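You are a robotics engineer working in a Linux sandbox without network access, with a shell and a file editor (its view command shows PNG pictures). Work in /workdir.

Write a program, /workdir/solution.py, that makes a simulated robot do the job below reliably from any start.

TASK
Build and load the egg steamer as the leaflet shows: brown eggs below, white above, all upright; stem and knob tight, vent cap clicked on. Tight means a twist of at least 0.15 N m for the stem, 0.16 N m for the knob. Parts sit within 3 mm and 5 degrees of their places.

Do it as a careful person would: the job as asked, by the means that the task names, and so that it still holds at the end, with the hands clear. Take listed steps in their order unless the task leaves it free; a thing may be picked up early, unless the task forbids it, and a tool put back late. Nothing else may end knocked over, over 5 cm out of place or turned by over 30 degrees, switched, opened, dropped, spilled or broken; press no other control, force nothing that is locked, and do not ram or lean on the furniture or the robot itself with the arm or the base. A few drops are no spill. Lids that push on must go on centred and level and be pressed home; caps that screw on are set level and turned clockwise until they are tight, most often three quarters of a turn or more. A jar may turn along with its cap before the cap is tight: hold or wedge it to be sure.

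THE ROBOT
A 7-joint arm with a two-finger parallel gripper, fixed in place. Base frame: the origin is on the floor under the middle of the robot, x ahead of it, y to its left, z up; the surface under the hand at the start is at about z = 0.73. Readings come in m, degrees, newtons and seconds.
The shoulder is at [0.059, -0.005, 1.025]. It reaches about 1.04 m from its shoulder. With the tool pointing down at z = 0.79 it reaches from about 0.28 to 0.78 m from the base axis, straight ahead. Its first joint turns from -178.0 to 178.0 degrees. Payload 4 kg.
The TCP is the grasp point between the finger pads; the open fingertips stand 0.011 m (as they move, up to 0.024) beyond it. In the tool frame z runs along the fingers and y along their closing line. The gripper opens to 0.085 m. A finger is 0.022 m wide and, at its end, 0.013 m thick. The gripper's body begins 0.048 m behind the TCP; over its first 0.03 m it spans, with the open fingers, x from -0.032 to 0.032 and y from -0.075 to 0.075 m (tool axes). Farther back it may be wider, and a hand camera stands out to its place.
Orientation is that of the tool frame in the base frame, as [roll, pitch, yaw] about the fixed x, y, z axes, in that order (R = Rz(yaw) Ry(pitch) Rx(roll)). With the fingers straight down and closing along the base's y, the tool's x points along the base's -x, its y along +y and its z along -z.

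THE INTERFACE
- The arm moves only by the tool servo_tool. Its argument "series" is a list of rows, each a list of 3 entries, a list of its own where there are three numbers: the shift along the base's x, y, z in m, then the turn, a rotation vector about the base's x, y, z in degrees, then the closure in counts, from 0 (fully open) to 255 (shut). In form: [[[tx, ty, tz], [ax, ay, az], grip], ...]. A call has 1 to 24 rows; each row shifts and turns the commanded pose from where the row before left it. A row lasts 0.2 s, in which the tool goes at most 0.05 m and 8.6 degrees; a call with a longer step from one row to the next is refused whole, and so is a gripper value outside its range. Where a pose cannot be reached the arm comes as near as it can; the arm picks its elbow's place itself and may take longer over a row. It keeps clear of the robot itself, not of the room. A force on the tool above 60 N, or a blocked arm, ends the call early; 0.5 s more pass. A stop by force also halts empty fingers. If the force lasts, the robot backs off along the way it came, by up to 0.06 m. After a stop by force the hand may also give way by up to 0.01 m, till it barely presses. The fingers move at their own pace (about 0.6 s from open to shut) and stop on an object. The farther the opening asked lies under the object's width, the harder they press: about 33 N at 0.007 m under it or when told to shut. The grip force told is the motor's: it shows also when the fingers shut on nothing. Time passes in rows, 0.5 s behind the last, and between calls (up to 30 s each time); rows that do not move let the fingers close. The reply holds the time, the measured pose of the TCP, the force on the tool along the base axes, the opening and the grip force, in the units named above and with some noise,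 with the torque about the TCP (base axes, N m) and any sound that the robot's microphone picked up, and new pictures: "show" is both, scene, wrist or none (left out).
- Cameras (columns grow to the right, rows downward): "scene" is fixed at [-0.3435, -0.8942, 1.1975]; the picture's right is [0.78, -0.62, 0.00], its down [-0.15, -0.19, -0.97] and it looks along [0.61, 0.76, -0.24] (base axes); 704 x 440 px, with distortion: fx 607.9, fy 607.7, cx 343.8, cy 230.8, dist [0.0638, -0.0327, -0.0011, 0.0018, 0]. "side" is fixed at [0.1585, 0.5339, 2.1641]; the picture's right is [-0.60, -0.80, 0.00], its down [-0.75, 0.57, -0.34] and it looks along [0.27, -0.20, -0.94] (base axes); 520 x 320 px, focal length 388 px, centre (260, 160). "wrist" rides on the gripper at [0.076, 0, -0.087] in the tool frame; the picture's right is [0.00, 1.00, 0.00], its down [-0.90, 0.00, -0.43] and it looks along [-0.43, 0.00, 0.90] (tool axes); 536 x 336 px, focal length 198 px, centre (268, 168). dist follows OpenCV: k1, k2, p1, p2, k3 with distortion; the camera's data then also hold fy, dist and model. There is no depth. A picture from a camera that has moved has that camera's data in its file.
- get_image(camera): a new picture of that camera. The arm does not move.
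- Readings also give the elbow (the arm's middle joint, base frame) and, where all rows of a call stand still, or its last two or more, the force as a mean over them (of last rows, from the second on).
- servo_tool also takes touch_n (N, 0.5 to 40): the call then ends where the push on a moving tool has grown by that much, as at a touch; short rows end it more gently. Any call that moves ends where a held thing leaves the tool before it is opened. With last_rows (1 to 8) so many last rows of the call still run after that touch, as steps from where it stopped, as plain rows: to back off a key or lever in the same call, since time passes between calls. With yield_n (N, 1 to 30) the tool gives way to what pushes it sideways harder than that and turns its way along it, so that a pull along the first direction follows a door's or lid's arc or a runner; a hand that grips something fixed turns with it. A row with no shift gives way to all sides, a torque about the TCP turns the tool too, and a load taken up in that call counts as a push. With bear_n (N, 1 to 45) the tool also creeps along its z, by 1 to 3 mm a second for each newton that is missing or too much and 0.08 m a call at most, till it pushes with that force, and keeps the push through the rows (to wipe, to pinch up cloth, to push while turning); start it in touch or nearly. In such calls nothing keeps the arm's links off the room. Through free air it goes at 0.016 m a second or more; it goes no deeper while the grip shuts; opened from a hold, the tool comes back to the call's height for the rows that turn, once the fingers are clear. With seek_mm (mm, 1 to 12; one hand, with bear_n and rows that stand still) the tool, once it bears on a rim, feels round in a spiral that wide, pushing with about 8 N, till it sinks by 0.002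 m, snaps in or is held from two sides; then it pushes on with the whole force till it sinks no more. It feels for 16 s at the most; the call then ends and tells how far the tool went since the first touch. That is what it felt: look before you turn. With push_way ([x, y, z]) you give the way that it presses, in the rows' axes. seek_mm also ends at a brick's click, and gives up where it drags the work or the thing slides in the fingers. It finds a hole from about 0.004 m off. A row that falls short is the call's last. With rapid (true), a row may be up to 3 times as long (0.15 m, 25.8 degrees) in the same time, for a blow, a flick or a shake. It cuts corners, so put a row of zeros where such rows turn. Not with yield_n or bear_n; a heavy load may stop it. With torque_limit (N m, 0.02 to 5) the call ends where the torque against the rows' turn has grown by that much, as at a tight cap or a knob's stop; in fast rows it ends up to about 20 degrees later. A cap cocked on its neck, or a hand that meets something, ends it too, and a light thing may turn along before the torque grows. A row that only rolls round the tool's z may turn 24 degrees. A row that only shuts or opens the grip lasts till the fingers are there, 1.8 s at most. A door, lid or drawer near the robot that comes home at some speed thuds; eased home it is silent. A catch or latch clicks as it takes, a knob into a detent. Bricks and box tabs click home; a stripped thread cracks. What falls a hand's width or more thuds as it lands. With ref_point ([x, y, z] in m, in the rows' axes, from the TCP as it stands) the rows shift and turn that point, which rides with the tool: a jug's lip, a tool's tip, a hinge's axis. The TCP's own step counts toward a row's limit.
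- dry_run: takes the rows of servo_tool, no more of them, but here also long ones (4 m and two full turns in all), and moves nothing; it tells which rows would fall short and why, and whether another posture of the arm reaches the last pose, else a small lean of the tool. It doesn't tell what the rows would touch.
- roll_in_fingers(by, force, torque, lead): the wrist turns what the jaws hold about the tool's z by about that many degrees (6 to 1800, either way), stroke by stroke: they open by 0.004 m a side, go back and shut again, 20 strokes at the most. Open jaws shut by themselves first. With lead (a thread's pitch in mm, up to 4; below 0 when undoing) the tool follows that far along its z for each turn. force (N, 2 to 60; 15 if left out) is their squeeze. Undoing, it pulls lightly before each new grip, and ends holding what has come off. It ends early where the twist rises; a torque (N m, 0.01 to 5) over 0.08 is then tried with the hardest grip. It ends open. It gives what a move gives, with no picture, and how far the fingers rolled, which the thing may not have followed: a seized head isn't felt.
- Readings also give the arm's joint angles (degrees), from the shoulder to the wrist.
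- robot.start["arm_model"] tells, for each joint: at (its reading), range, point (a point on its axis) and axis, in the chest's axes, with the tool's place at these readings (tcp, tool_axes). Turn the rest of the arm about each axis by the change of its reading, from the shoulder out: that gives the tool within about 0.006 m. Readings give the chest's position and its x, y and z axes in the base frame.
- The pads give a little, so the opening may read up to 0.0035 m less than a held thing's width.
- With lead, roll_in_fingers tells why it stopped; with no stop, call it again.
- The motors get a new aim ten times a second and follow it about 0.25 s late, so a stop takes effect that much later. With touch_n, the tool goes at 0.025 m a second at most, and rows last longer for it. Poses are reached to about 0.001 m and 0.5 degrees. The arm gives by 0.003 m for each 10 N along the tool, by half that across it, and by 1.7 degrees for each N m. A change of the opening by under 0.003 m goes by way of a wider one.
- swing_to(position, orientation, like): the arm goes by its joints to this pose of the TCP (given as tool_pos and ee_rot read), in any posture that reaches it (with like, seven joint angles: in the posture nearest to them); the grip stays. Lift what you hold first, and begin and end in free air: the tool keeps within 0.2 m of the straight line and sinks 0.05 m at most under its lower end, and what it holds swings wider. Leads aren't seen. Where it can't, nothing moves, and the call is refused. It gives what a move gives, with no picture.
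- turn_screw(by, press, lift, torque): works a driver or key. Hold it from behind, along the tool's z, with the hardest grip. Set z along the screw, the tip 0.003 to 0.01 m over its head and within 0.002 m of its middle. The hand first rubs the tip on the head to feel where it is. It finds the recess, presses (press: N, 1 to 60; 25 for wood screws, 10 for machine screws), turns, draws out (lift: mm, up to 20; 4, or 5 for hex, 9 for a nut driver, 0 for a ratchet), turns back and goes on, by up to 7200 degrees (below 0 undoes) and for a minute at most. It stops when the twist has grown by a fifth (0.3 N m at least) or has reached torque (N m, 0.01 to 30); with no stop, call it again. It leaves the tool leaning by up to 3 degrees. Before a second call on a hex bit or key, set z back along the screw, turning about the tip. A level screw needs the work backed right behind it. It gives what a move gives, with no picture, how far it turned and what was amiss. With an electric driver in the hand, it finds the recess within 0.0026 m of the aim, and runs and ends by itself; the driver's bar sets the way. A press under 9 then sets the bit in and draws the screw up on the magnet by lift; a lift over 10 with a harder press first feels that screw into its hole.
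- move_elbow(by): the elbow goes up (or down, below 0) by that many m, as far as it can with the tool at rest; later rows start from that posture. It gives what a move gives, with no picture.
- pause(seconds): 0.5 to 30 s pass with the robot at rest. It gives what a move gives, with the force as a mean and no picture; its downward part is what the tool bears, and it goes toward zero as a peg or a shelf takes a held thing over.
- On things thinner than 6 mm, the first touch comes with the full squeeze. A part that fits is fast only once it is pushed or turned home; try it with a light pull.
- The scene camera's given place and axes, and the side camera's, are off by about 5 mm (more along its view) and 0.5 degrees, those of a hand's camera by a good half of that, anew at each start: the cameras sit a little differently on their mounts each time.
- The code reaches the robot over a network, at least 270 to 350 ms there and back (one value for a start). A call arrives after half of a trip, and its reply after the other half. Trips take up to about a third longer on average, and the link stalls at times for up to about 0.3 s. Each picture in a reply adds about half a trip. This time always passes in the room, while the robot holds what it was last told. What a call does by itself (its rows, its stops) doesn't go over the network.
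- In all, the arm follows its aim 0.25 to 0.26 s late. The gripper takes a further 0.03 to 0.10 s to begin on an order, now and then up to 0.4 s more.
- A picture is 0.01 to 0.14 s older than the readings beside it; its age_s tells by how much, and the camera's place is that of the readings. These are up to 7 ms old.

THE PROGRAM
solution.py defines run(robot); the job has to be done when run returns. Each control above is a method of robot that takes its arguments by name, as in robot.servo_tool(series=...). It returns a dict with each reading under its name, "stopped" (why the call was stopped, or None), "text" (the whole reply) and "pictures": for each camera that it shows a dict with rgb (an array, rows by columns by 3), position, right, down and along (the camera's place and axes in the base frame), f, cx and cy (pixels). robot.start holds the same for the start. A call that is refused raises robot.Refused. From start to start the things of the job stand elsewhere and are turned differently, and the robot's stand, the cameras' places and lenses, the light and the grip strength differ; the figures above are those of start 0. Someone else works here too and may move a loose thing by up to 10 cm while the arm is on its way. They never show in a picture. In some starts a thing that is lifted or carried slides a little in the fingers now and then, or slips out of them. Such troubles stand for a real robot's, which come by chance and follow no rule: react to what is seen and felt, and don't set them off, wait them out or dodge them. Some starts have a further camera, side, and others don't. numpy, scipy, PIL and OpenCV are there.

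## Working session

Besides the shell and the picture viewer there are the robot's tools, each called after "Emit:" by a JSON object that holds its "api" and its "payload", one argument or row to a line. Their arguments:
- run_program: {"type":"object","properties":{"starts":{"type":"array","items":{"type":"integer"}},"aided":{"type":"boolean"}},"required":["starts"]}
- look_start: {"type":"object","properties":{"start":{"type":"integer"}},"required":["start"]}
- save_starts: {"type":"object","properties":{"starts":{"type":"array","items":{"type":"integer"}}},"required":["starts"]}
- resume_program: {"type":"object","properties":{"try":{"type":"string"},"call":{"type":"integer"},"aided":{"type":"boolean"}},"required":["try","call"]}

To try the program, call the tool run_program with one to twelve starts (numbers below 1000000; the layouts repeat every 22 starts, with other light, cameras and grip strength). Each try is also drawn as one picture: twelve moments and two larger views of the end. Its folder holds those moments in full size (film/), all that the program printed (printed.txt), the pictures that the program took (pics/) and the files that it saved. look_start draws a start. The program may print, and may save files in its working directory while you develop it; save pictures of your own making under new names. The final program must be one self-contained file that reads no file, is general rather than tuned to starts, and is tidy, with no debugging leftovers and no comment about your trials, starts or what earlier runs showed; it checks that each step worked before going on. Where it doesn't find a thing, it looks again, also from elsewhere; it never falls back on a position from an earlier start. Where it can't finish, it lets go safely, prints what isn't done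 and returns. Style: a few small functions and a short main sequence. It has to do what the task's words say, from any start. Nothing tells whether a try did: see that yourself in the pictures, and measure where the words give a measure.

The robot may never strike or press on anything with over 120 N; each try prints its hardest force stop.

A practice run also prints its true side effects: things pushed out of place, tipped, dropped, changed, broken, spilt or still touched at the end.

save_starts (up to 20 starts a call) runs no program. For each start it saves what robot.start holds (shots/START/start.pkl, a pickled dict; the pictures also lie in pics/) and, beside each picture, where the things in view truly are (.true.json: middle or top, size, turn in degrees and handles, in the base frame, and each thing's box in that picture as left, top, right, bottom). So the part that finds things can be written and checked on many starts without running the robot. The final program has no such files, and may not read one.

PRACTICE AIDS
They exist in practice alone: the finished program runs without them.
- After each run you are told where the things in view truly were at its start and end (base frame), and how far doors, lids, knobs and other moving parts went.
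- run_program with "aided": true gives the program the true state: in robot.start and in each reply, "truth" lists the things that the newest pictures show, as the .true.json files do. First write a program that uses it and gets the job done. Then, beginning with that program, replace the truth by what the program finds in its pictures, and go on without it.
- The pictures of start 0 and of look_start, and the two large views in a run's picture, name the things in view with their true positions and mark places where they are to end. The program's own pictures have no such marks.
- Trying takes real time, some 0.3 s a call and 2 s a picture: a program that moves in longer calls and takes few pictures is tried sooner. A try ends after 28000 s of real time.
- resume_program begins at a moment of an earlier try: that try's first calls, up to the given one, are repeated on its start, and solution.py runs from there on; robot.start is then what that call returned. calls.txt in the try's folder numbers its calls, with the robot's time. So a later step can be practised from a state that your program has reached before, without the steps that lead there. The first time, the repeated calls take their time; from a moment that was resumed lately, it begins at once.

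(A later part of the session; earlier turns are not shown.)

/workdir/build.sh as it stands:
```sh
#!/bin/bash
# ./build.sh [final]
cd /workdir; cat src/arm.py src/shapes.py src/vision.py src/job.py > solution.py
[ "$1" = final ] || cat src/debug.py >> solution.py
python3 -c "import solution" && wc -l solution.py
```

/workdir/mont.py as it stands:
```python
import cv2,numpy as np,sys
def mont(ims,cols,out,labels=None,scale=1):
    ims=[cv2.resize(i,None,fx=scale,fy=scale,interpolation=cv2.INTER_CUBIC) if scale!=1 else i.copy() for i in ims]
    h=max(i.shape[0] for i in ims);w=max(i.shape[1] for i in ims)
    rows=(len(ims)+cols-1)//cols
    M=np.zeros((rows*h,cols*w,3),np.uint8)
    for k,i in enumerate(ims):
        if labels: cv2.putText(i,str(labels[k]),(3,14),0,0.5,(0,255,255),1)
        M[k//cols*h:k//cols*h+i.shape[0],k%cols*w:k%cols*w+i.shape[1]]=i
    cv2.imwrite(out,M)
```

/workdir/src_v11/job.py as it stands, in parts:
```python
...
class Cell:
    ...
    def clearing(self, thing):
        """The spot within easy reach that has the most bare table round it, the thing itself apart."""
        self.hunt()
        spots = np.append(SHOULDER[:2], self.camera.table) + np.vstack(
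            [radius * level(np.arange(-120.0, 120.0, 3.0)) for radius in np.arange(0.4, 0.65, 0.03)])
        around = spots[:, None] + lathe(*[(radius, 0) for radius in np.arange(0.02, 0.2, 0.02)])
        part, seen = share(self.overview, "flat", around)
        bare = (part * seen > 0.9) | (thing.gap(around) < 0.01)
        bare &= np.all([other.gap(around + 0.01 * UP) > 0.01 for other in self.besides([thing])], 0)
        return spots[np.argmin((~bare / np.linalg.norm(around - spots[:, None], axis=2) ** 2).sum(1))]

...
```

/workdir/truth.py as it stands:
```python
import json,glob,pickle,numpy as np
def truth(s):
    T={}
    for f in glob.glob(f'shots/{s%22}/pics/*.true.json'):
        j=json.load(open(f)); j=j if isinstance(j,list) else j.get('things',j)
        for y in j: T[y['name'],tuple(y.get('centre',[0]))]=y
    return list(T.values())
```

```bash
cd /workdir && cat t58.py && cat dev.py | head -40 && ./build.sh final && awk 'length>120' solution.py | wc -l && python3 -m pyflakes solution.py 2>&1 | head
```

```text
# offline: does the stand-up sequence converge?
from dev import *
rng=np.random.default_rng(0)
class A: reply={'finger_force':20}
def recs(d): return [r for f in sorted(glob.glob(d+'/log*.pkl')) for r in pickle.load(open(f,'rb'))]
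for d in sorted(glob.glob('runs/03[67]_*'))[int(sys.argv[1])::2]:
    R=recs(d);H=[unpack(r) for r in R if r['tag']=='hunt'][:5];S=pickle.load(open(d+'/states.pkl','rb'));out=[]
    for step,kind in((3,STEM),(8,KNOB),(13,CAP)):
        if step not in S: continue
        T=[Thing(KBY[t[0]],t[1].copy(),t[2].copy()) for t in S[step]['things']];c=fake_cell(H[0].camera,T,[T[i] for i in S[step]['built']])
        c.overview=H;c.hunt=lambda:0;c.bumps=[];c.arm=A();t=c.loose(kind)[0];spot=c.clearing(t);c.clutter=lambda *a:0
        over=kind is not STEM and rng.random()<.7
        if not over: adopt([t],[lying(kind,t.pos,rng.uniform(0,360))])
        seq=''
        try:
            for steep in [10]+[40]*6:
                if t.tilt()<45 and not over: seq+=' ok';break
                ax=c.plan_grasp(t,[],steep,over);c.arm.pos,c.arm.axes=grasp_point(t,ax),ax;c.held=t;c.note_hold(t)
                if over: c.in_hand=upended(c.in_hand)
                c.arm.axes=c.plan_tip(spot);c.carried();c.held=None;tl=t.tilt();seq+=' %d>%d'%(round(between(ax[:,2],-UP)),round(tl))
                over=tl>135
                adopt([t],[lying(kind,spot,bearing(t.axes[:,2])+90) if 45<tl<135 else Thing(kind,spot.copy(),np.eye(3))])
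            else: seq+=' FAIL'
        except Trouble as e: seq+=' FAIL '+str(e)[9:25]
        out.append('%s r%.2f%s'%(kind.name[:4],np.hypot(*(spot-SHOULDER)[:2]),seq))
    print(d[9:],' | '.join(out),flush=True)
import pickle,glob,sys,time
from dataclasses import dataclass
for f in ('arm','shapes','vision','job'): exec(compile(open(f'src/{f}.py').read(),f'src/{f}.py','exec'))
from mont import mont
from truth import truth
np.set_printoptions(precision=4,suppress=True,linewidth=200)
def pose_of(r): return np.array(r['tool_pos']),Rotation.from_euler('xyz',r['ee_rot'],degrees=True).as_matrix()
def mkview(r,cam):
    p,R=pose_of(r['pose']);v=View(r['pictures']['wrist'],cam,[p+b@R.T for b in finger_pieces(r['pose']['width'])]);v.reply=r;return v
def loadlog(f,cam=None):
    cam=cam or Camera();L=pickle.load(open(f,'rb'))
    V=[]
    for t,r in L:
        v=mkview(r,cam);v.tag=t;V.append(v)
    return cam,V
def table_colour(cam,V,racks):
    S=[]
    for v in V:
        for c in racks:
            px=v.project(lathe((0.1,0),at=np.r_[c[:2],cam.table]));S.append(sample(v.rgb,px)[sample(v.clear,px)>0.99])
    cam.table_colour=np.median(np.vstack(S),0)
    for v in V:v.sort_colours()
def draw(v,things=(),scale=3,edges=True):
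    im=cv2.resize(v.rgb[:,:,::-1].astype(np.uint8),None,fx=scale,fy=scale,interpolation=cv2.INTER_CUBIC)
    for t in things:
        for p in v.project(t.place(outline(v,t)[0])):
            if abs(p).max()<2000: cv2.circle(im,tuple(((p+.5)*scale).astype(int)),1,(255,0,0),-1)
        if edges:
            for p in find_edges(v,t,1.5)[2]: cv2.circle(im,tuple(((p+.5)*scale).astype(int)),1,(0,0,255),-1)
    return im
def crop(v,t,r,size=300,edges=True):
    c=t.place(np.mean(t.kind.bodies[0],0));u=v.project(c);d=((c-v.pos)@v.axes)[2];h=r/d*v.focal;k=size/2/h
    im=cv2.warpAffine(v.rgb[:,:,::-1].astype(np.uint8),np.array([[k,0,size/2-u[0]*k],[0,k,size/2-u[1]*k]]),(size,size),flags=cv2.INTER_CUBIC)
    for P,col in ((v.project(t.place(outline(v,t)[0])),(255,0,0)),(find_edges(v,t,1.5)[2] if edges else [],(0,0,255))):
        for p in P: cv2.circle(im,tuple(((p-u)*k+size/2).round().astype(int)),1,col,-1)
    return im
NAME={'rack':'egg rack','pan':'steamer pan','dome':'steamer dome','brown egg':'large egg','white egg':'large egg'}
def trues(s,kind): return [t for t in truth(s) if t['name']==NAME.get(kind.name,kind.name)]
def nearest_true(s,t): return min(trues(s,t.kind),key=lambda x:np.linalg.norm(np.array(x['centre'][:2])-t.pos[:2]))
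FILES=sorted(glob.glob('runs/01[56]_*/log.pkl'))
1271 solution.py
0
python3.13: No module named pyflakes
```

```bash
cd /workdir && rm -rf /tmp/x && mkdir -p /tmp/x && cp -r src dev.py mont.py truth.py t58.py /tmp/x/ && ln -s /workdir/runs /tmp/x/runs && ln -s /workdir/shots /tmp/x/shots && cd /tmp/x && sed -i 's/np.arange(0.4, 0.65, 0.03)/np.arange(0.4, 0.59, 0.03)/' src/job.py && (nohup sh -c 'nice python3 t58.py 0 > o0.txt 2>&1; nice python3 t58.py 1 > o1.txt 2>&1' >/dev/null 2>&1 &) ; sleep 1
```

```text
(no output)
```

Emit:
{"api": "run_program", "payload": {
  "starts": [151,152,153,154,155,156,157,158,159,160,161,162]
}}

```text
start 151: the program ran to its end; ended at 1826 s after 828 calls; force stops 0; side effects: none; picture: runs/042_start151/film.png
truly, at the start (base frame, m): steamer pan middle [0.488, 0.13, 0.757], turned -90.0 degrees; egg rack middle [0.638, 0.46, 0.741], turned -90.0 degrees; egg rack middle [0.663, 0.265, 0.741], turned -90.0 degrees; large egg middle [0.434, 0.509, 0.765], turned -89.0 degrees; large egg middle [0.435, 0.446, 0.765], turned -89.0 degrees; large egg middle [0.435, 0.383, 0.765], turned -89.0 degrees; large egg middle [0.363, 0.377, 0.758], turned -175.0 degrees; large egg middle [0.363, 0.491, 0.758], turned 175.0 degrees; large egg middle [0.488, 0.587, 0.758], turned -54.0 degrees; large egg middle [0.633, 0.605, 0.758], turned -154.0 degrees; large egg middle [0.5, 0.321, 0.765], turned -89.0 degrees; steamer dome middle [0.633, -0.126, 0.81], turned -158.0 degrees; stem middle [0.357, 0.035, 0.769], turned -41.0 degrees; knob middle [0.619, 0.044, 0.74], turned 23.0 degrees; vent cap middle [0.441, -0.092, 0.737], turned 106.0 degrees; egg holder middle [0.467, 0.415, 0.74], turned -89.0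 degrees
truly, at the end (base frame, m): steamer pan middle [0.487, 0.133, 0.757], turned -90.0 degrees; egg rack middle [0.487, 0.134, 0.828], turned -1.0 degrees; egg rack middle [0.487, 0.134, 0.761], turned 180.0 degrees; large egg middle [0.448, 0.096, 0.768], turned -93.0 degrees; large egg middle [0.449, 0.172, 0.767], turned -12.0 degrees; large egg middle [0.525, 0.172, 0.767], turned -102.0 degrees; large egg middle [0.525, 0.095, 0.767], turned 168.0 degrees; large egg middle [0.449, 0.173, 0.835], turned 116.0 degrees; large egg middle [0.448, 0.097, 0.835], turned -55.0 degrees; large egg middle [0.526, 0.171, 0.835], turned 39.0 degrees; large egg middle [0.524, 0.095, 0.835], turned -5.0 degrees; steamer dome middle [0.488, 0.134, 0.832], turned -160.0 degrees; stem middle [0.487, 0.133, 0.811], turned -52.0 degrees; knob middle [0.487, 0.133, 0.849], turned 20.0 degrees; vent cap middle [0.488, 0.134, 0.912], turned 105.0 degrees; leaflet middle [0.877, 0.135, 0.863], turned -93.0 degrees

start 152: the program ran to its end; ended at 1268 s after 685 calls; force stops 0; side effects: es egg0 on the floor; picture: runs/042_start152/film.png
truly, at the start (base frame, m): steamer pan middle [0.488, 0.13, 0.757], turned -90.0 degrees; egg rack middle [0.677, 0.447, 0.741], turned -90.0 degrees; egg rack middle [0.663, 0.265, 0.741], turned -90.0 degrees; large egg middle [0.404, 0.566, 0.758], turned -94.0 degrees; large egg middle [0.544, 0.509, 0.758], turned 176.0 degrees; large egg middle [0.406, 0.368, 0.765], turned -90.0 degrees; large egg middle [0.406, 0.305, 0.765], turned -90.0 degrees; large egg middle [0.47, 0.493, 0.765], turned -90.0 degrees; large egg middle [0.474, 0.572, 0.758], turned -5.0 degrees; large egg middle [0.659, 0.582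, 0.758], turned 137.0 degrees; large egg middle [0.642, 0.106, 0.758], turned 85.0 degrees; steamer dome middle [0.624, -0.137, 0.81], turned 57.0 degrees; stem middle [0.361, -0.02, 0.769], turned -84.0 degrees; knob middle [0.431, -0.053, 0.74], turned -138.0 degrees; vent cap middle [0.391, -0.143, 0.737], turned 171.0 degrees; red checked towel middle [0.461, -0.374, 0.75]
truly, at the end (base frame, m): steamer pan middle [0.486, 0.129, 0.757], turned -90.0 degrees; egg rack middle [0.677, 0.447, 0.741], turned -90.0 degrees; egg rack middle [0.485, 0.129, 0.761], turned 180.0 degrees; large egg middle [0.711, -0.259, 0.021], turned -173.0 degrees; large egg middle [0.447, 0.167, 0.768], turned 73.0 degrees; large egg middle [0.523, 0.091, 0.768], turned 163.0 degrees; large egg middle [0.523, 0.167, 0.768], turned -94.0 degrees; large egg middle [0.471, 0.492, 0.765], turned -90.0 degrees; large egg middle [0.474, 0.572, 0.758], turned -5.0 degrees; large egg middle [0.659, 0.582, 0.758], turned 137.0 degrees; large egg middle [0.642, 0.106, 0.758], turned 85.0 degrees; steamer dome middle [0.624, -0.137, 0.81], turned 57.0 degrees; stem middle [0.486, 0.129, 0.811], turned -92.0 degrees; knob middle [0.431, -0.053, 0.74], turned -138.0 degrees; vent cap middle [0.391, -0.143, 0.737], turned 171.0 degrees; blue dishcloth middle [0.586, -0.369, 0.753]
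Setback: the brown egg is not where it was
Setback: the brown egg is not to be seen
Setback: not found: brown egg
Setback: not found: brown egg
Setback: not found: brown egg
Setback: not found: brown egg
Setback: not found: brown egg
Setback: not found: brown egg
Not done: brown eggs, upper rack, lining up the upper rack, knob, tightening the knob, white eggs, dome, centring the dome, vent cap, pressing the vent cap home, checking the dome

start 153: the program ran to its end; ended at 1829 s after 831 calls; force stops 0; side effects: none; picture: runs/042_start153/film.png
truly, at the start (base frame, m): steamer pan middle [0.518, 0.092, 0.757], turned -84.0 degrees; egg rack middle [0.759, 0.429, 0.741], turned 98.0 degrees; egg rack middle [0.727, 0.208, 0.741], turned -97.0 degrees; large egg middle [0.498, 0.532, 0.758], turned -4.0 degrees; large egg middle [0.609, 0.554, 0.758], turned 153.0 degrees; large egg middle [0.621, 0.366, 0.758], turned 24.0 degrees; large egg middle [0.471, 0.275, 0.765], turned -90.0 degrees; large egg middle [0.423, 0.527, 0.758], turned 64.0 degrees; large egg middle [0.396, 0.458, 0.758], turned -1.0 degrees; large egg middle [0.412, 0.348, 0.758], turned 7.0 degrees; large egg middle [0.609, 0.455, 0.758], turned 1.0 degrees; steamer dome middle [0.611, -0.228, 0.81], turned -91.0 degrees; stem middle [0.449, -0.188, 0.769], turned 177.0 degrees; knob middle [0.597, -0.1, 0.74], turned -15.0 degrees; vent cap middle [0.67, 0.07, 0.737], turned -47.0 degrees; red checked towel middle [0.511, -0.424, 0.75]
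truly, at the end (base frame, m): steamer pan middle [0.516, 0.091, 0.757], turned -84.0 degrees; egg rack middle [0.516, 0.091, 0.828], turned 96.0 degrees; egg rack middle [0.516, 0.092, 0.761], turned -174.0 degrees; large egg middle [0.474, 0.126, 0.767], turned -140.0 degrees; large egg middle [0.482, 0.05, 0.767], turned 130.0 degrees; large egg middle [0.558, 0.057, 0.767], turned 107.0 degrees; large egg middle [0.55, 0.133, 0.767], turned -95.0 degrees; large egg middle [0.482, 0.049, 0.835], turned 43.0 degrees; large egg middle [0.558, 0.057, 0.835], turned 89.0 degrees; large egg middle [0.474, 0.125, 0.835], turned -70.0 degrees; large egg middle [0.55, 0.133, 0.835], turned -113.0 degrees; steamer dome middle [0.516, 0.092, 0.832], turned -90.0 degrees; stem middle [0.516, 0.091, 0.811], turned -142.0 degrees; knob middle [0.516, 0.091, 0.849], turned -20.0 degrees; vent cap middle [0.516, 0.092, 0.912], turned -52.0 degrees; leaflet middle [0.946, 0.1, 0.863], turned -93.0 degrees

start 154: the program ran to its end; ended at 1740 s after 805 calls; force stops 0; side effects: none; picture: runs/042_start154/film.png
truly, at the start (base frame, m): steamer pan middle [0.513, 0.086, 0.757], turned -91.0 degrees; egg rack middle [0.704, 0.484, 0.741], turned 83.0 degrees; egg rack middle [0.723, 0.237, 0.741], turned -92.0 degrees; large egg middle [0.471, 0.464, 0.765], turned -90.0 degrees; large egg middle [0.471, 0.401, 0.765], turned -90.0 degrees; large egg middle [0.471, 0.338, 0.765], turned -90.0 degrees; large egg middle [0.471, 0.275, 0.765], turned -90.0 degrees; large egg middle [0.493, 0.522, 0.758], turned -179.0 degrees; large egg middle [0.535, 0.401, 0.765], turned -90.0 degrees; large egg middle [0.409, 0.496, 0.758], turned 82.0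 degrees; large egg middle [0.535, 0.275, 0.765], turned -90.0 degrees; steamer dome middle [0.693, -0.197, 0.81], turned -113.0 degrees; stem middle [0.446, -0.108, 0.769], turned -54.0 degrees; knob middle [0.652, 0.037, 0.74], turned -69.0 degrees; vent cap middle [0.527, -0.177, 0.737], turned 175.0 degrees; egg holder middle [0.503, 0.37, 0.74], turned -90.0 degrees
truly, at the end (base frame, m): steamer pan middle [0.513, 0.086, 0.757], turned -91.0 degrees; egg rack middle [0.513, 0.086, 0.828], turned -2.0 degrees; egg rack middle [0.513, 0.086, 0.761], turned 178.0 degrees; large egg middle [0.473, 0.049, 0.768], turned -169.0 degrees; large egg middle [0.55, 0.046, 0.768], turned -83.0 degrees; large egg middle [0.552, 0.123, 0.767], turned -103.0 degrees; large egg middle [0.476, 0.125, 0.768], turned -98.0 degrees; large egg middle [0.552, 0.123, 0.835], turned -2.0 degrees; large egg middle [0.473, 0.049, 0.835], turned -45.0 degrees; large egg middle [0.55, 0.046, 0.835], turned -175.0 degrees; large egg middle [0.476, 0.125, 0.835], turned -12.0 degrees; steamer dome middle [0.514, 0.086, 0.832], turned -132.0 degrees; stem middle [0.513, 0.086, 0.811], turned -71.0 degrees; knob middle [0.513, 0.086, 0.849], turned -85.0 degrees; vent cap middle [0.514, 0.086, 0.913], turned 174.0 degrees; leaflet middle [0.938, 0.036, 0.863], turned -88.0 degrees
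Setback: the fingers did not get the rack

start 155: the program ran to its end; ended at 1854 s after 875 calls; force stops 0; side effects: none; picture: runs/042_start155/film.png
truly, at the start (base frame, m): steamer pan middle [0.563, 0.116, 0.757], turned -94.0 degrees; egg rack middle [0.816, 0.478, 0.741], turned -30.0 degrees; egg rack middle [0.786, 0.233, 0.741], turned -92.0 degrees; large egg middle [0.471, 0.588, 0.758], turned -90.0 degrees; large egg middle [0.46, 0.45, 0.758], turned -179.0 degrees; large egg middle [0.548, 0.385, 0.765], turned -96.0 degrees; large egg middle [0.541, 0.322, 0.765], turned -96.0 degrees; large egg middle [0.539, 0.606, 0.758], turned 113.0 degrees; large egg middle [0.641, 0.582, 0.758], turned 0.0 degrees; large egg middle [0.611, 0.378, 0.765], turned -96.0 degrees; large egg middle [0.444, 0.53, 0.751], turned 79.0 degrees; steamer dome middle [0.71, -0.146, 0.81], turned -7.0 degrees; stem middle [0.738, 0.008, 0.769], turned -150.0 degrees; knob middle [0.524, -0.058, 0.74], turned -152.0 degrees; vent cap middle [0.555, -0.133, 0.737], turned -52.0 degrees; egg holder middle [0.583, 0.413, 0.74], turned -96.0 degrees
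truly, at the end (base frame, m): steamer pan middle [0.563, 0.115, 0.757], turned -94.0 degrees; egg rack middle [0.564, 0.115, 0.828], turned -2.0 degrees; egg rack middle [0.563, 0.115, 0.761], turned -4.0 degrees; large egg middle [0.523, 0.079, 0.767], turned -105.0 degrees; large egg middle [0.599, 0.074, 0.767], turned -173.0 degrees; large egg middle [0.528, 0.155, 0.768], turned -11.0 degrees; large egg middle [0.604, 0.15, 0.768], turned -104.0 degrees; large egg middle [0.524, 0.079, 0.835], turned 113.0 degrees; large egg middle [0.603, 0.152, 0.835], turned -167.0 degrees; large egg middle [0.527, 0.155, 0.835], turned -10.0 degrees; large egg middle [0.6, 0.076, 0.835], turned 30.0 degrees; steamer dome middle [0.564, 0.114, 0.832], turned -30.0 degrees; stem middle [0.563, 0.115, 0.811], turned -166.0 degrees; knob middle [0.563, 0.115, 0.849], turned -180.0 degrees; vent cap middle [0.564, 0.114, 0.912], turned -55.0 degrees; leaflet middle [0.985, 0.085, 0.863], turned -90.0 degrees

start 156: the program ran to its end; ended at 1798 s after 827 calls; force stops 0; side effects: none; picture: runs/042_start156/film.png
truly, at the start (base frame, m): steamer pan middle [0.538, 0.08, 0.757], turned -90.0 degrees; egg rack middle [0.8, 0.421, 0.741], turned -9.0 degrees; egg rack middle [0.713, 0.215, 0.741], turned -90.0 degrees; large egg middle [0.392, 0.437, 0.758], turned 167.0 degrees; large egg middle [0.481, 0.382, 0.765], turned -85.0 degrees; large egg middle [0.411, 0.247, 0.758], turned -96.0 degrees; large egg middle [0.493, 0.257, 0.765], turned -85.0 degrees; large egg middle [0.541, 0.527, 0.758], turned -120.0 degrees; large egg middle [0.545, 0.388, 0.765], turned -85.0 degrees; large egg middle [0.551, 0.325, 0.765], turned -85.0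 degrees; large egg middle [0.557, 0.263, 0.765], turned -85.0 degrees; steamer dome middle [0.621, -0.185, 0.81], turned -123.0 degrees; stem middle [0.441, -0.23, 0.769], turned 34.0 degrees; knob middle [0.404, 0.004, 0.74], turned -89.0 degrees; vent cap middle [0.44, -0.124, 0.737], turned 11.0 degrees; red checked towel middle [0.511, -0.424, 0.75]
truly, at the end (base frame, m): steamer pan middle [0.538, 0.078, 0.757], turned -91.0 degrees; egg rack middle [0.538, 0.079, 0.828], turned -90.0 degrees; egg rack middle [0.538, 0.078, 0.761], turned 0.0 degrees; large egg middle [0.5, 0.116, 0.767], turned 124.0 degrees; large egg middle [0.5, 0.04, 0.768], turned -73.0 degrees; large egg middle [0.576, 0.039, 0.768], turned -109.0 degrees; large egg middle [0.577, 0.115, 0.768], turned -76.0 degrees; large egg middle [0.576, 0.117, 0.835], turned 53.0 degrees; large egg middle [0.5, 0.041, 0.835], turned 128.0 degrees; large egg middle [0.5, 0.117, 0.835], turned -38.0 degrees; large egg middle [0.576, 0.041, 0.835], turned -45.0 degrees; steamer dome middle [0.538, 0.077, 0.832], turned -163.0 degrees; stem middle [0.538, 0.078, 0.811], turned 21.0 degrees; knob middle [0.538, 0.078, 0.849], turned -96.0 degrees; vent cap middle [0.538, 0.077, 0.912], turned 9.0 degrees; leaflet middle [0.934, 0.058, 0.863], turned -95.0 degrees

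start 157: the program ran to its end; ended at 2108 s after 1055 calls; force stops 0; side effects: none; picture: runs/042_start157/film.png
truly, at the start (base frame, m): steamer pan middle [0.488, 0.13, 0.757], turned -90.0 degrees; egg rack middle [0.714, 0.526, 0.741], turned 120.0 degrees; egg rack middle [0.669, 0.261, 0.741], turned -89.0 degrees; large egg middle [0.429, 0.504, 0.765], turned -91.0 degrees; large egg middle [0.515, 0.587, 0.758], turned 40.0 degrees; large egg middle [0.428, 0.378, 0.765], turned -91.0 degrees; large egg middle [0.427, 0.315, 0.765], turned -91.0 degrees; large egg middle [0.359, 0.42, 0.758], turned 2.0 degrees; large egg middle [0.492, 0.441, 0.765], turned -91.0 degrees; large egg middle [0.492, 0.378, 0.765], turned -91.0 degrees; large egg middle [0.491, 0.315, 0.765], turned -91.0 degrees; steamer dome middle [0.596, -0.17, 0.81], turned 180.0 degrees; stem middle [0.36, 0.032, 0.769], turned 69.0 degrees; knob middle [0.409, -0.121, 0.74], turned -1.0 degrees; vent cap middle [0.534, -0.036, 0.737], turned -129.0 degrees; egg holder middle [0.46, 0.41, 0.74], turned -91.0 degrees
truly, at the end (base frame, m): steamer pan middle [0.486, 0.131, 0.757], turned -90.0 degrees; egg rack middle [0.486, 0.131, 0.828], turned -179.0 degrees; egg rack middle [0.486, 0.13, 0.761], turned -180.0 degrees; large egg middle [0.448, 0.169, 0.767], turned -34.0 degrees; large egg middle [0.448, 0.092, 0.768], turned 15.0 degrees; large egg middle [0.525, 0.092, 0.768], turned -163.0 degrees; large egg middle [0.524, 0.169, 0.768], turned -97.0 degrees; large egg middle [0.447, 0.169, 0.835], turned 95.0 degrees; large egg middle [0.524, 0.17, 0.835], turned -166.0 degrees; large egg middle [0.449, 0.092, 0.835], turned 121.0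 degrees; large egg middle [0.525, 0.094, 0.834], turned -32.0 degrees; steamer dome middle [0.487, 0.131, 0.832], turned 173.0 degrees; stem middle [0.486, 0.131, 0.811], turned 53.0 degrees; knob middle [0.486, 0.131, 0.849], turned -10.0 degrees; vent cap middle [0.487, 0.131, 0.913], turned -113.0 degrees; leaflet middle [0.888, 0.062, 0.863], turned -85.0 degrees
Setback: the rack is not where it was
Setback: the white egg has left the fingers

start 158: the program ran to its end; ended at 1837 s after 858 calls; force stops 0; side effects: none; picture: runs/042_start158/film.png
truly, at the start (base frame, m): steamer pan middle [0.519, 0.094, 0.757], turned -88.0 degrees; egg rack middle [0.722, 0.45, 0.741], turned 70.0 degrees; egg rack middle [0.751, 0.115, 0.741], turned -93.0 degrees; large egg middle [0.471, 0.464, 0.765], turned -90.0 degrees; large egg middle [0.412, 0.475, 0.758], turned -176.0 degrees; large egg middle [0.471, 0.338, 0.765], turned -90.0 degrees; large egg middle [0.471, 0.275, 0.765], turned -90.0 degrees; large egg middle [0.533, 0.536, 0.758], turned -97.0 degrees; large egg middle [0.535, 0.401, 0.765], turned -90.0 degrees; large egg middle [0.398, 0.341, 0.758], turned 108.0 degrees; large egg middle [0.535, 0.275, 0.765], turned -90.0 degrees; steamer dome middle [0.69, -0.178, 0.81], turned 106.0 degrees; stem middle [0.491, -0.088, 0.769], turned 39.0 degrees; knob middle [0.547, -0.115, 0.74], turned 2.0 degrees; vent cap middle [0.448, -0.178, 0.737], turned 175.0 degrees; egg holder middle [0.503, 0.37, 0.74], turned -90.0 degrees
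truly, at the end (base frame, m): steamer pan middle [0.518, 0.094, 0.757], turned -88.0 degrees; egg rack middle [0.519, 0.095, 0.828], turned 3.0 degrees; egg rack middle [0.518, 0.095, 0.761], turned -178.0 degrees; large egg middle [0.481, 0.056, 0.767], turned -100.0 degrees; large egg middle [0.479, 0.132, 0.767], turned -55.0 degrees; large egg middle [0.555, 0.134, 0.768], turned -94.0 degrees; large egg middle [0.558, 0.058, 0.768], turned -87.0 degrees; large egg middle [0.555, 0.135, 0.835], turned -124.0 degrees; large egg middle [0.482, 0.055, 0.835], turned 137.0 degrees; large egg middle [0.479, 0.131, 0.835], turned 30.0 degrees; large egg middle [0.559, 0.059, 0.835], turned -12.0 degrees; steamer dome middle [0.518, 0.095, 0.832], turned 109.0 degrees; stem middle [0.518, 0.094, 0.811], turned 34.0 degrees; knob middle [0.518, 0.094, 0.849], turned -8.0 degrees; vent cap middle [0.518, 0.095, 0.912], turned 174.0 degrees; leaflet middle [0.957, 0.078, 0.863], turned -88.0 degrees

start 159: the program ran to its end; ended at 685 s after 339 calls; force stops 0; side effects: none; picture: runs/042_start159/film.png
truly, at the start (base frame, m): steamer pan middle [0.431, 0.089, 0.757], turned -91.0 degrees; egg rack middle [0.622, 0.424, 0.741], turned 68.0 degrees; egg rack middle [0.652, 0.203, 0.741], turned -91.0 degrees; large egg middle [0.386, 0.456, 0.765], turned -87.0 degrees; large egg middle [0.39, 0.393, 0.765], turned -87.0 degrees; large egg middle [0.393, 0.33, 0.765], turned -87.0 degrees; large egg middle [0.31, 0.302, 0.758], turned -137.0 degrees; large egg middle [0.45, 0.459, 0.765], turned -87.0 degrees; large egg middle [0.453, 0.396, 0.765], turned -87.0 degrees; large egg middle [0.449, 0.53, 0.758], turned -2.0 degrees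; large egg middle [0.46, 0.27, 0.765], turned -87.0 degrees; steamer dome middle [0.583, -0.168, 0.81], turned 90.0 degrees; stem middle [0.367, -0.258, 0.769], turned 80.0 degrees; knob middle [0.372, -0.14, 0.74], turned -3.0 degrees; vent cap middle [0.504, -0.296, 0.737], turned 31.0 degrees; egg holder middle [0.423, 0.363, 0.74], turned -87.0 degrees
truly, at the end (base frame, m): steamer pan middle [0.429, 0.088, 0.757], turned -91.0 degrees; egg rack middle [0.622, 0.424, 0.741], turned 68.0 degrees; egg rack middle [0.429, 0.088, 0.761], turned -91.0 degrees; large egg middle [0.386, 0.456, 0.765], turned -87.0 degrees; large egg middle [0.39, 0.393, 0.765], turned -87.0 degrees; large egg middle [0.379, 0.207, 0.751], turned -56.0 degrees; large egg middle [0.466, 0.049, 0.768], turned -153.0 degrees; large egg middle [0.45, 0.46, 0.765], turned -87.0 degrees; large egg middle [0.453, 0.397, 0.765], turned -87.0 degrees; large egg middle [0.449, 0.53, 0.758], turned -2.0 degrees; large egg middle [0.461, 0.271, 0.765], turned -87.0 degrees; steamer dome middle [0.583, -0.168, 0.81], turned 90.0 degrees; stem middle [0.429, 0.088, 0.811], turned 68.0 degrees; knob middle [0.372, -0.14, 0.74], turned -3.0 degrees; vent cap middle [0.504, -0.296, 0.737], turned 31.0 degrees; egg holder middle [0.423, 0.364, 0.74], turned -87.0 degrees
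Setback: the arm was stopped (stopped in row 8: the held thing left the tool; the commanded pose is now the measured one)
Setback: there is no room to take the brown egg
Setback: there is no room to take the brown egg
Setback: there is no room to take the brown egg
Setback: there is no room to take the brown egg
Setback: there is no room to take the brown egg
Not done: brown eggs, upper rack, lining up the upper rack, knob, tightening the knob, white eggs, dome, centring the dome, vent cap, pressing the vent cap home, checking the dome

start 160: the program ran to its end; ended at 1774 s after 804 calls; force stops 0; side effects: none; picture: runs/042_start160/film.png
truly, at the start (base frame, m): steamer pan middle [0.474, 0.112, 0.757], turned -84.0 degrees; egg rack middle [0.684, 0.508, 0.741], turned -91.0 degrees; egg rack middle [0.686, 0.221, 0.741], turned -91.0 degrees; large egg middle [0.47, 0.582, 0.758], turned 103.0 degrees; large egg middle [0.622, 0.367, 0.758], turned -127.0 degrees; large egg middle [0.421, 0.389, 0.765], turned -90.0 degrees; large egg middle [0.362, 0.308, 0.758], turned 33.0 degrees; large egg middle [0.549, 0.554, 0.758], turned -14.0 degrees; large egg middle [0.354, 0.534, 0.758], turned 145.0 degrees; large egg middle [0.485, 0.389, 0.765], turned -90.0 degrees; large egg middle [0.485, 0.326, 0.765], turned -90.0 degrees; steamer dome middle [0.688, -0.153, 0.81], turned 82.0 degrees; stem middle [0.408, -0.057, 0.769], turned 44.0 degrees; knob middle [0.381, -0.175, 0.74], turned 96.0 degrees; vent cap middle [0.455, -0.183, 0.737], turned 129.0 degrees
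truly, at the end (base frame, m): steamer pan middle [0.473, 0.111, 0.757], turned -85.0 degrees; egg rack middle [0.474, 0.111, 0.828], turned -171.0 degrees; egg rack middle [0.473, 0.11, 0.761], turned -175.0 degrees; large egg middle [0.438, 0.069, 0.768], turned 74.0 degrees; large egg middle [0.432, 0.145, 0.767], turned 173.0 degrees; large egg middle [0.514, 0.075, 0.768], turned -149.0 degrees; large egg middle [0.508, 0.151, 0.767], turned 61.0 degrees; large egg middle [0.506, 0.154, 0.835], turned -117.0 degrees; large egg middle [0.442, 0.067, 0.835], turned -126.0 degrees; large egg middle [0.43, 0.143, 0.835], turned -11.0 degrees; large egg middle [0.517, 0.078, 0.835], turned -45.0 degrees; steamer dome middle [0.474, 0.112, 0.832], turned 87.0 degrees; stem middle [0.473, 0.111, 0.811], turned 18.0 degrees; knob middle [0.473, 0.111, 0.849], turned 95.0 degrees; vent cap middle [0.474, 0.112, 0.912], turned 136.0 degrees; leaflet middle [0.886, 0.204, 0.863], turned -91.0 degrees

start 161: the program ran to its end; ended at 1931 s after 905 calls; force stops 0; side effects: none; picture: runs/042_start161/film.png
truly, at the start (base frame, m): steamer pan middle [0.459, 0.107, 0.757], turned -93.0 degrees; egg rack middle [0.776, 0.486, 0.741], turned -83.0 degrees; egg rack middle [0.663, 0.265, 0.741], turned -90.0 degrees; large egg middle [0.421, 0.514, 0.765], turned -90.0 degrees; large egg middle [0.421, 0.451, 0.765], turned -90.0 degrees; large egg middle [0.361, 0.494, 0.758], turned -172.0 degrees; large egg middle [0.421, 0.325, 0.765], turned -90.0 degrees; large egg middle [0.597, 0.463, 0.751], turned -79.0 degrees; large egg middle [0.434, 0.591, 0.758], turned 156.0 degrees; large egg middle [0.609, 0.555, 0.758], turned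 -148.0 degrees; large egg middle [0.485, 0.325, 0.765], turned -90.0 degrees; steamer dome middle [0.615, -0.151, 0.81], turned -163.0 degrees; stem middle [0.617, 0.108, 0.769], turned -34.0 degrees; knob middle [0.449, -0.16, 0.74], turned -9.0 degrees; vent cap middle [0.398, -0.068, 0.737], turned -163.0 degrees; egg holder middle [0.453, 0.42, 0.74], turned -90.0 degrees
truly, at the end (base frame, m): steamer pan middle [0.46, 0.107, 0.757], turned -93.0 degrees; egg rack middle [0.46, 0.107, 0.828], turned 179.0 degrees; egg rack middle [0.46, 0.108, 0.761], turned 177.0 degrees; large egg middle [0.42, 0.072, 0.768], turned -130.0 degrees; large egg middle [0.424, 0.148, 0.768], turned -49.0 degrees; large egg middle [0.496, 0.067, 0.768], turned 162.0 degrees; large egg middle [0.501, 0.144, 0.768], turned -90.0 degrees; large egg middle [0.497, 0.068, 0.835], turned -4.0 degrees; large egg middle [0.421, 0.07, 0.835], turned 148.0 degrees; large egg middle [0.5, 0.145, 0.834], turned 77.0 degrees; large egg middle [0.423, 0.146, 0.835], turned -130.0 degrees; steamer dome middle [0.461, 0.107, 0.832], turned -157.0 degrees; stem middle [0.46, 0.107, 0.811], turned -44.0 degrees; knob middle [0.46, 0.107, 0.849], turned -8.0 degrees; vent cap middle [0.461, 0.107, 0.912], turned -168.0 degrees; leaflet middle [0.881, 0.158, 0.863], turned -96.0 degrees

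start 162: the program ran to its end; ended at 1656 s after 794 calls; force stops 0; side effects: none; picture: runs/042_start162/film.png
truly, at the start (base frame, m): steamer pan middle [0.532, 0.195, 0.757], turned -89.0 degrees; egg rack middle [0.725, 0.528, 0.741], turned -15.0 degrees; egg rack middle [0.713, 0.315, 0.741], turned -90.0 degrees; large egg middle [0.393, 0.609, 0.758], turned 165.0 degrees; large egg middle [0.471, 0.501, 0.765], turned -90.0 degrees; large egg middle [0.471, 0.438, 0.765], turned -90.0 degrees; large egg middle [0.471, 0.375, 0.765], turned -90.0 degrees; large egg middle [0.578, 0.631, 0.758], turned 178.0 degrees; large egg middle [0.507, 0.621, 0.758], turned -91.0 degrees; large egg middle [0.535, 0.438, 0.765], turned -90.0 degrees; large egg middle [0.535, 0.375, 0.765], turned -90.0 degrees; steamer dome middle [0.691, -0.104, 0.81], turned -83.0 degrees; stem middle [0.546, 0.031, 0.769], turned 161.0 degrees; knob middle [0.666, 0.058, 0.74], turned 29.0 degrees; vent cap middle [0.433, -0.039, 0.737], turned -141.0 degrees; egg holder middle [0.503, 0.47, 0.74], turned -90.0 degrees
truly, at the end (base frame, m): steamer pan middle [0.53, 0.196, 0.757], turned -90.0 degrees; egg rack middle [0.529, 0.197, 0.828], turned -89.0 degrees; egg rack middle [0.529, 0.197, 0.761], turned -180.0 degrees; large egg middle [0.491, 0.158, 0.767], turned 101.0 degrees; large egg middle [0.567, 0.235, 0.767], turned -56.0 degrees; large egg middle [0.567, 0.158, 0.768], turned 91.0 degrees; large egg middle [0.491, 0.235, 0.768], turned -93.0 degrees; large egg middle [0.567, 0.236, 0.835], turned 26.0 degrees; large egg middle [0.492, 0.158, 0.835], turned -80.0 degrees; large egg middle [0.568, 0.16, 0.835], turned 2.0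 degrees; large egg middle [0.49, 0.234, 0.835], turned -88.0 degrees; steamer dome middle [0.531, 0.196, 0.832], turned -88.0 degrees; stem middle [0.53, 0.196, 0.811], turned 153.0 degrees; knob middle [0.53, 0.196, 0.849], turned 20.0 degrees; vent cap middle [0.531, 0.197, 0.913], turned -144.0 degrees; leaflet middle [0.941, 0.132, 0.863], turned -99.0 degrees
```

View /workdir/runs/042_start152/film.png

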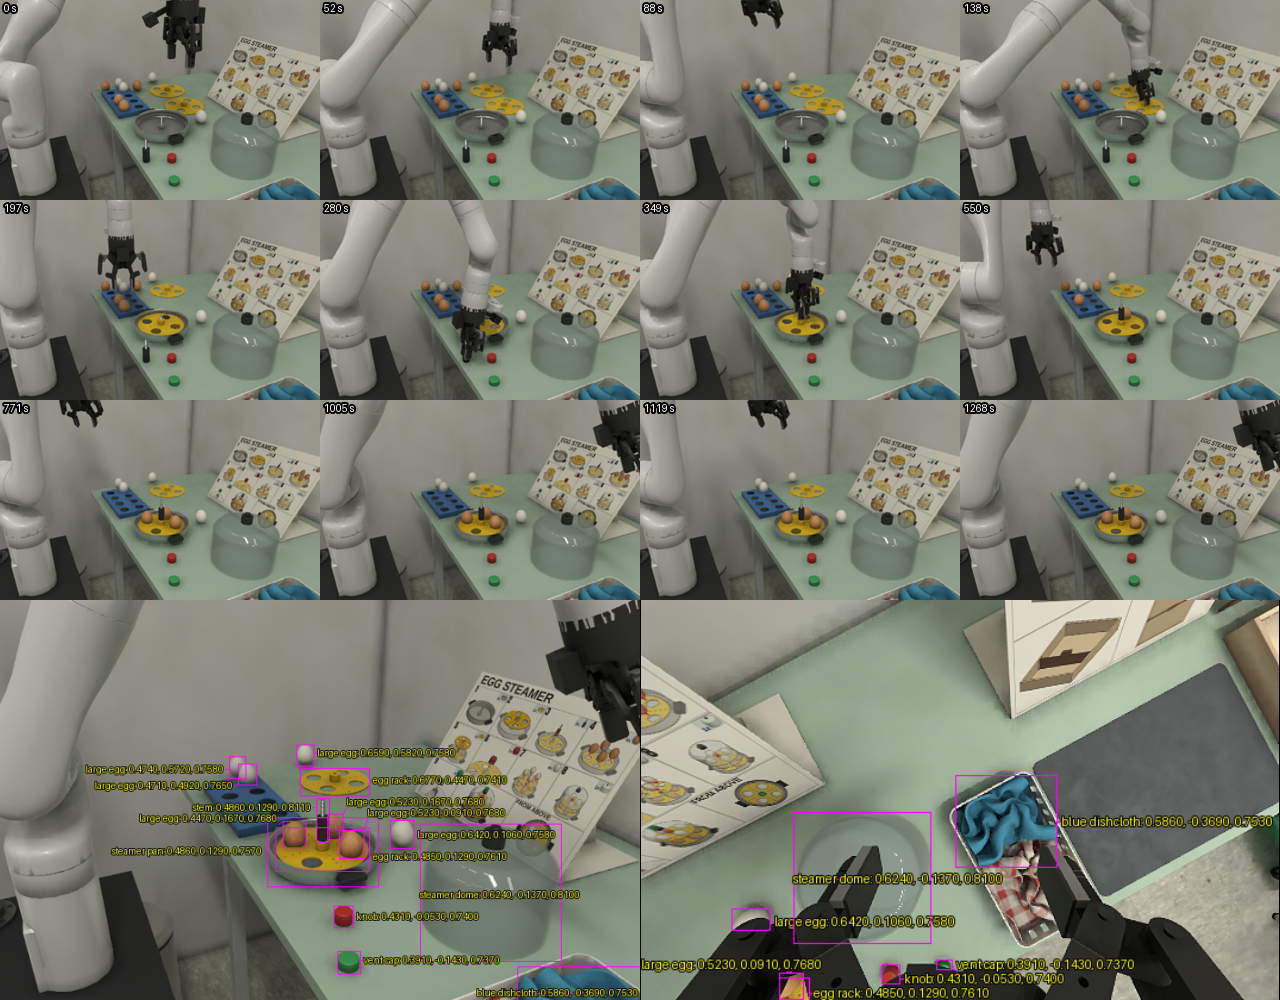

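```bash
cd /workdir; cat /tmp/x/o0.txt /tmp/x/o1.txt | grep -c FAIL; cat /tmp/x/o0.txt /tmp/x/o1.txt | grep FAIL; ls runs/042_start152; ls runs/042_start152/pics | wc -l; ls runs/042_start152/pics | tail -4; head -c 1500 runs/042_start152/calls.txt
```

```text
3
start135 stem r0.58 10>90 40>10 ok | knob r0.58 10>180 30>180 30>180 30>180 30>180 30>180 30>180 FAIL | vent r0.58 10>90 40>0 ok
start138 stem r0.46 10>90 40>10 ok | knob r0.46 10>180 40>90 40>90 40>90 40>90 40>90 40>90 FAIL | vent r0.58 10>180 40>90 40>10 ok
start150 stem r0.58 10>90 40>10 ok | knob r0.58 10>180 20>180 20>180 20>180 20>180 20>180 20>180 FAIL | vent r0.58 10>180 40>90 40>10 ok
calls.txt
film
film.png
pics
printed.txt
solution.py
370
733_wrist.json
733_wrist.png
736_wrist.json
736_wrist.png
1 0.9 s servo_tool
2 12.2 s swing_to
3 12.6 s get_image
4 15.4 s swing_to
5 15.8 s get_image
6 18.5 s swing_to
7 18.9 s get_image
8 21.5 s swing_to
9 21.9 s get_image
10 25.9 s swing_to
11 26.3 s get_image
12 28.8 s swing_to
13 29.1 s get_image
14 37.0 s servo_tool
15 40.8 s servo_tool
16 41.9 s servo_tool
17 42.2 s get_image
18 44.7 s servo_tool
19 45.8 s servo_tool
20 46.2 s get_image
21 51.9 s servo_tool
22 53.0 s servo_tool
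23 53.4 s get_image
24 59.1 s servo_tool
25 62.1 s swing_to
26 63.2 s servo_tool
27 63.6 s get_image
28 66.1 s servo_tool
29 67.2 s servo_tool
30 67.6 s get_image
31 82.8 s servo_tool
32 83.8 s servo_tool
33 84.2 s get_image
34 86.9 s servo_tool
35 88.0 s servo_tool
36 88.3 s get_image
37 91.3 s servo_tool
38 92.4 s servo_tool
39 92.8 s get_image
40 95.5 s servo_tool
41 96.6 s servo_tool
42 97.0 s get_image
43 99.8 s servo_tool
44 102.7 s swing_to
45 103.8 s servo_tool
46 104.2 s get_image
47 109.7 s servo_tool
48 110.8 s servo_tool
49 111.2 s get_image
50 114.2 s servo_tool
51 115.3 s servo_tool
52 115.7 s get_image
53 119.9 s servo_tool
54 120.9 s servo_tool
55 121.3 s get_image
56 124.2 s servo_tool
57 125.3 s servo_tool
58 125.7 s get_image
59 129.2 s servo_tool
60 131.8 s servo_tool
61 133.7 s servo_tool
62 134.2 s get_image
63 138.1 s servo_tool
64 139.2 s servo_tool
65 140.2 s servo_tool
66 141.3 s servo_tool
67 142.4 s servo_tool
68 143.5 s servo_tool
69 146.0 s servo_tool
70 147.8 s servo_tool
71 149.4 s servo_tool
72 155.1 s servo_tool
73 156
```

```bash
cd /workdir && cat mont.py | head -20; ls runs/042_start152/pics | grep png | tr '\n' ' ' | cut -c1-3000; echo; sed -n '280,440p' runs/042_start152/calls.txt | awk '{printf "%s:%s:%s ", $1,$2,substr($4,1,3)}'; cat runs/042_start152/pics/733_wrist.json
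```

```text
import cv2,numpy as np,sys
def mont(ims,cols,out,labels=None,scale=1):
    ims=[cv2.resize(i,None,fx=scale,fy=scale,interpolation=cv2.INTER_CUBIC) if scale!=1 else i.copy() for i in ims]
    h=max(i.shape[0] for i in ims);w=max(i.shape[1] for i in ims)
    rows=(len(ims)+cols-1)//cols
    M=np.zeros((rows*h,cols*w,3),np.uint8)
    for k,i in enumerate(ims):
        if labels: cv2.putText(i,str(labels[k]),(3,14),0,0.5,(0,255,255),1)
        M[k//cols*h:k//cols*h+i.shape[0],k%cols*w:k%cols*w+i.shape[1]]=i
    cv2.imwrite(out,M)
000_scene.png 000_side.png 000_wrist.png 004_wrist.png 006_wrist.png 009_wrist.png 011_wrist.png 014_wrist.png 016_wrist.png 021_wrist.png 025_wrist.png 029_wrist.png 034_wrist.png 038_wrist.png 042_wrist.png 046_wrist.png 049_wrist.png 053_wrist.png 058_wrist.png 062_wrist.png 065_wrist.png 069_wrist.png 072_wrist.png 077_wrist.png 093_wrist.png 112_wrist.png 115_wrist.png 120_wrist.png 123_wrist.png 128_wrist.png 131_wrist.png 136_wrist.png 139_wrist.png 143_wrist.png 146_wrist.png 149_wrist.png 153_wrist.png 156_wrist.png 159_wrist.png 164_wrist.png 174_wrist.png 189_wrist.png 193_wrist.png 197_wrist.png 200_wrist.png 204_wrist.png 208_wrist.png 212_wrist.png 230_wrist.png 233_wrist.png 238_wrist.png 241_wrist.png 244_wrist.png 247_wrist.png 250_wrist.png 254_wrist.png 258_wrist.png 267_wrist.png 281_wrist.png 284_wrist.png 287_wrist.png 291_wrist.png 295_wrist.png 312_wrist.png 325_wrist.png 328_wrist.png 333_wrist.png 336_wrist.png 340_wrist.png 345_wrist.png 348_wrist.png 353_wrist.png 356_wrist.png 359_wrist.png 362_wrist.png 366_wrist.png 369_wrist.png 374_wrist.png 377_wrist.png 380_wrist.png 383_wrist.png 387_wrist.png 400_wrist.png 412_wrist.png 415_wrist.png 419_wrist.png 422_wrist.png 425_wrist.png 428_wrist.png 431_wrist.png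 434_wrist.png 437_wrist.png 440_wrist.png 443_wrist.png 446_wrist.png 450_wrist.png 453_wrist.png 456_wrist.png 459_wrist.png 462_wrist.png 467_wrist.png 470_wrist.png 473_wrist.png 477_wrist.png 480_wrist.png 483_wrist.png 486_wrist.png 489_wrist.png 492_wrist.png 495_wrist.png 498_wrist.png 501_wrist.png 504_wrist.png 508_wrist.png 511_wrist.png 514_wrist.png 517_wrist.png 522_wrist.png 525_wrist.png 528_wrist.png 531_wrist.png 534_wrist.png 538_wrist.png 541_wrist.png 544_wrist.png 547_wrist.png 550_wrist.png 553_wrist.png 556_wrist.png 559_wrist.png 562_wrist.png 565_wrist.png 568_wrist.png 572_wrist.png 577_wrist.png 580_wrist.png 583_wrist.png 586_wrist.png 589_wrist.png 592_wrist.png 595_wrist.png 598_wrist.png 601_wrist.png 604_wrist.png 608_wrist.png 611_wrist.png 614_wrist.png 617_wrist.png 620_wrist.png 623_wrist.png 626_wrist.png 631_wrist.png 634_wrist.png 638_wrist.png 642_wrist.png 645_wrist.png 648_wrist.png 651_wrist.png 654_wrist.png 657_wrist.png 660_wrist.png 663_wrist.png 666_wrist.png 669_wrist.png 672_wrist.png 675_wrist.png 678_wrist.png 682_wrist.png 687_wrist.png 690_wrist.png 693_wrist.png 696_wrist.png 699_wrist.png 702_wrist.png 705_wrist.png 708_wrist.png 711_wrist.png 714_wrist.png 717_wrist.png 720_wrist.png 724_wrist.png 727_wrist.png 730_wrist.png 733_wrist.png 736_wrist.png 

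280:598.0:ser 281:600.9:ser 282:602.6:ser 283:603.9:ser 284:608.6:ser 285:609.6:ser 286:610.1:get 287:613.1:ser 288:614.2:ser 289:614.5:get 290:620.5:ser 291:621.9:ser 292:623.0:ser 293:623.3:get 294:626.2:ser 295:627.3:ser 296:627.6:get 297:630.7:ser 298:632.6:ser 299:634.3:ser 300:634.7:get 301:636.2:ser 302:637.6:ser 303:641.5:ser 304:642.6:ser 305:642.9:get 306:645.8:ser 307:646.9:ser 308:647.4:get 309:653.3:ser 310:654.8:ser 311:655.9:ser 312:656.2:get 313:659.1:ser 314:660.2:ser 315:660.5:get 316:664.9:ser 317:666.0:ser 318:666.4:get 319:668.9:ser 320:670.0:ser 321:670.3:get 322:676.4:ser 323:678.5:ser 324:679.6:ser 325:680.0:get 326:682.5:ser 327:683.6:ser 328:684.0:get 329:685.7:ser 330:688.8:ser 331:689.9:ser 332:690.3:get 333:693.2:ser 334:694.3:ser 335:694.8:get 336:700.5:ser 337:701.6:ser 338:702.0:get 339:705.0:ser 340:706.0:ser 341:706.5:get 342:709.9:ser 343:712.0:ser 344:713.7:ser 345:714.0:get 346:717.9:ser 347:719.0:ser 348:721.5:ser 349:723.0:ser 350:724.5:ser 351:730.2:ser 352:731.3:ser 353:733.1:ser 354:736.4:swi 355:738.1:ser 356:739.2:ser 357:739.5:get 358:741.4:ser 359:743.6:ser 360:744.7:ser 361:745.8:ser 362:746.8:ser 363:749.1:ser 364:752.0:ser 365:753.6:ser 366:754.9:ser 367:760.0:ser 368:761.1:ser 369:761.5:get 370:764.3:ser 371:765.4:ser 372:765.8:get 373:771.1:ser 374:772.2:ser 375:772.6:get 376:775.3:ser 377:776.5:ser 378:776.9:get 379:779.7:ser 380:780.8:ser 381:781.1:get 382:784.0:ser 383:785.1:ser 384:785.4:get 385:788.0:ser 386:789.1:ser 387:789.4:get 388:792.2:ser 389:793.2:ser 390:793.6:get 391:796.3:ser 392:797.3:ser 393:797.7:get 394:800.3:ser 395:801.4:ser 396:801.8:get 397:804.6:ser 398:805.7:ser 399:806.1:get 400:808.8:ser 401:809.9:ser 402:810.2:get 403:814.2:ser 404:815.4:ser 405:815.8:get 406:818.9:ser 407:819.9:ser 408:820.3:get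 409:823.5:ser 410:824.8:ser 411:825.1:get 412:828.2:ser 413:829.3:ser 414:829.7:get 415:832.7:ser 416:833.8:ser 417:834.2:get 418:836.7:ser 419:842.4:ser 420:843.8:ser 421:844.8:ser 422:845.2:get 423:848.0:ser 424:849.1:ser 425:849.5:get 426:854.9:ser 427:855.9:ser 428:856.3:get 429:859.0:ser 430:860.1:ser 431:860.5:get 432:863.9:ser 433:865.1:ser 434:865.5:get 435:868.2:ser 436:869.3:ser 437:869.6:get 438:872.3:ser 439:873.3:ser 440:873.7:get {"position": [0.7295, -0.0749, 1.1713], "right": [-0.1072, -0.9942, 0.0034], "down": [-0.9942, 0.1072, 0.0093], "along": [-0.0096, -0.0024, -0.9999], "f": 198.3, "cx": 268.0, "cy": 168.0, "age_s": 0.047}
```

```bash
cd /workdir && cat > pm.py <<'E'
import sys,cv2
from mont import mont
d=sys.argv[1];n=sys.argv[2:]
mont([cv2.imread(f'runs/{d}/pics/{int(k):03d}_wrist.png') for k in n],3,'v/m.png',n)
E
python3 pm.py 042_start152 284 287 291 295 312 325 333 340 345 348 353 356
```

```text
(no output)
```

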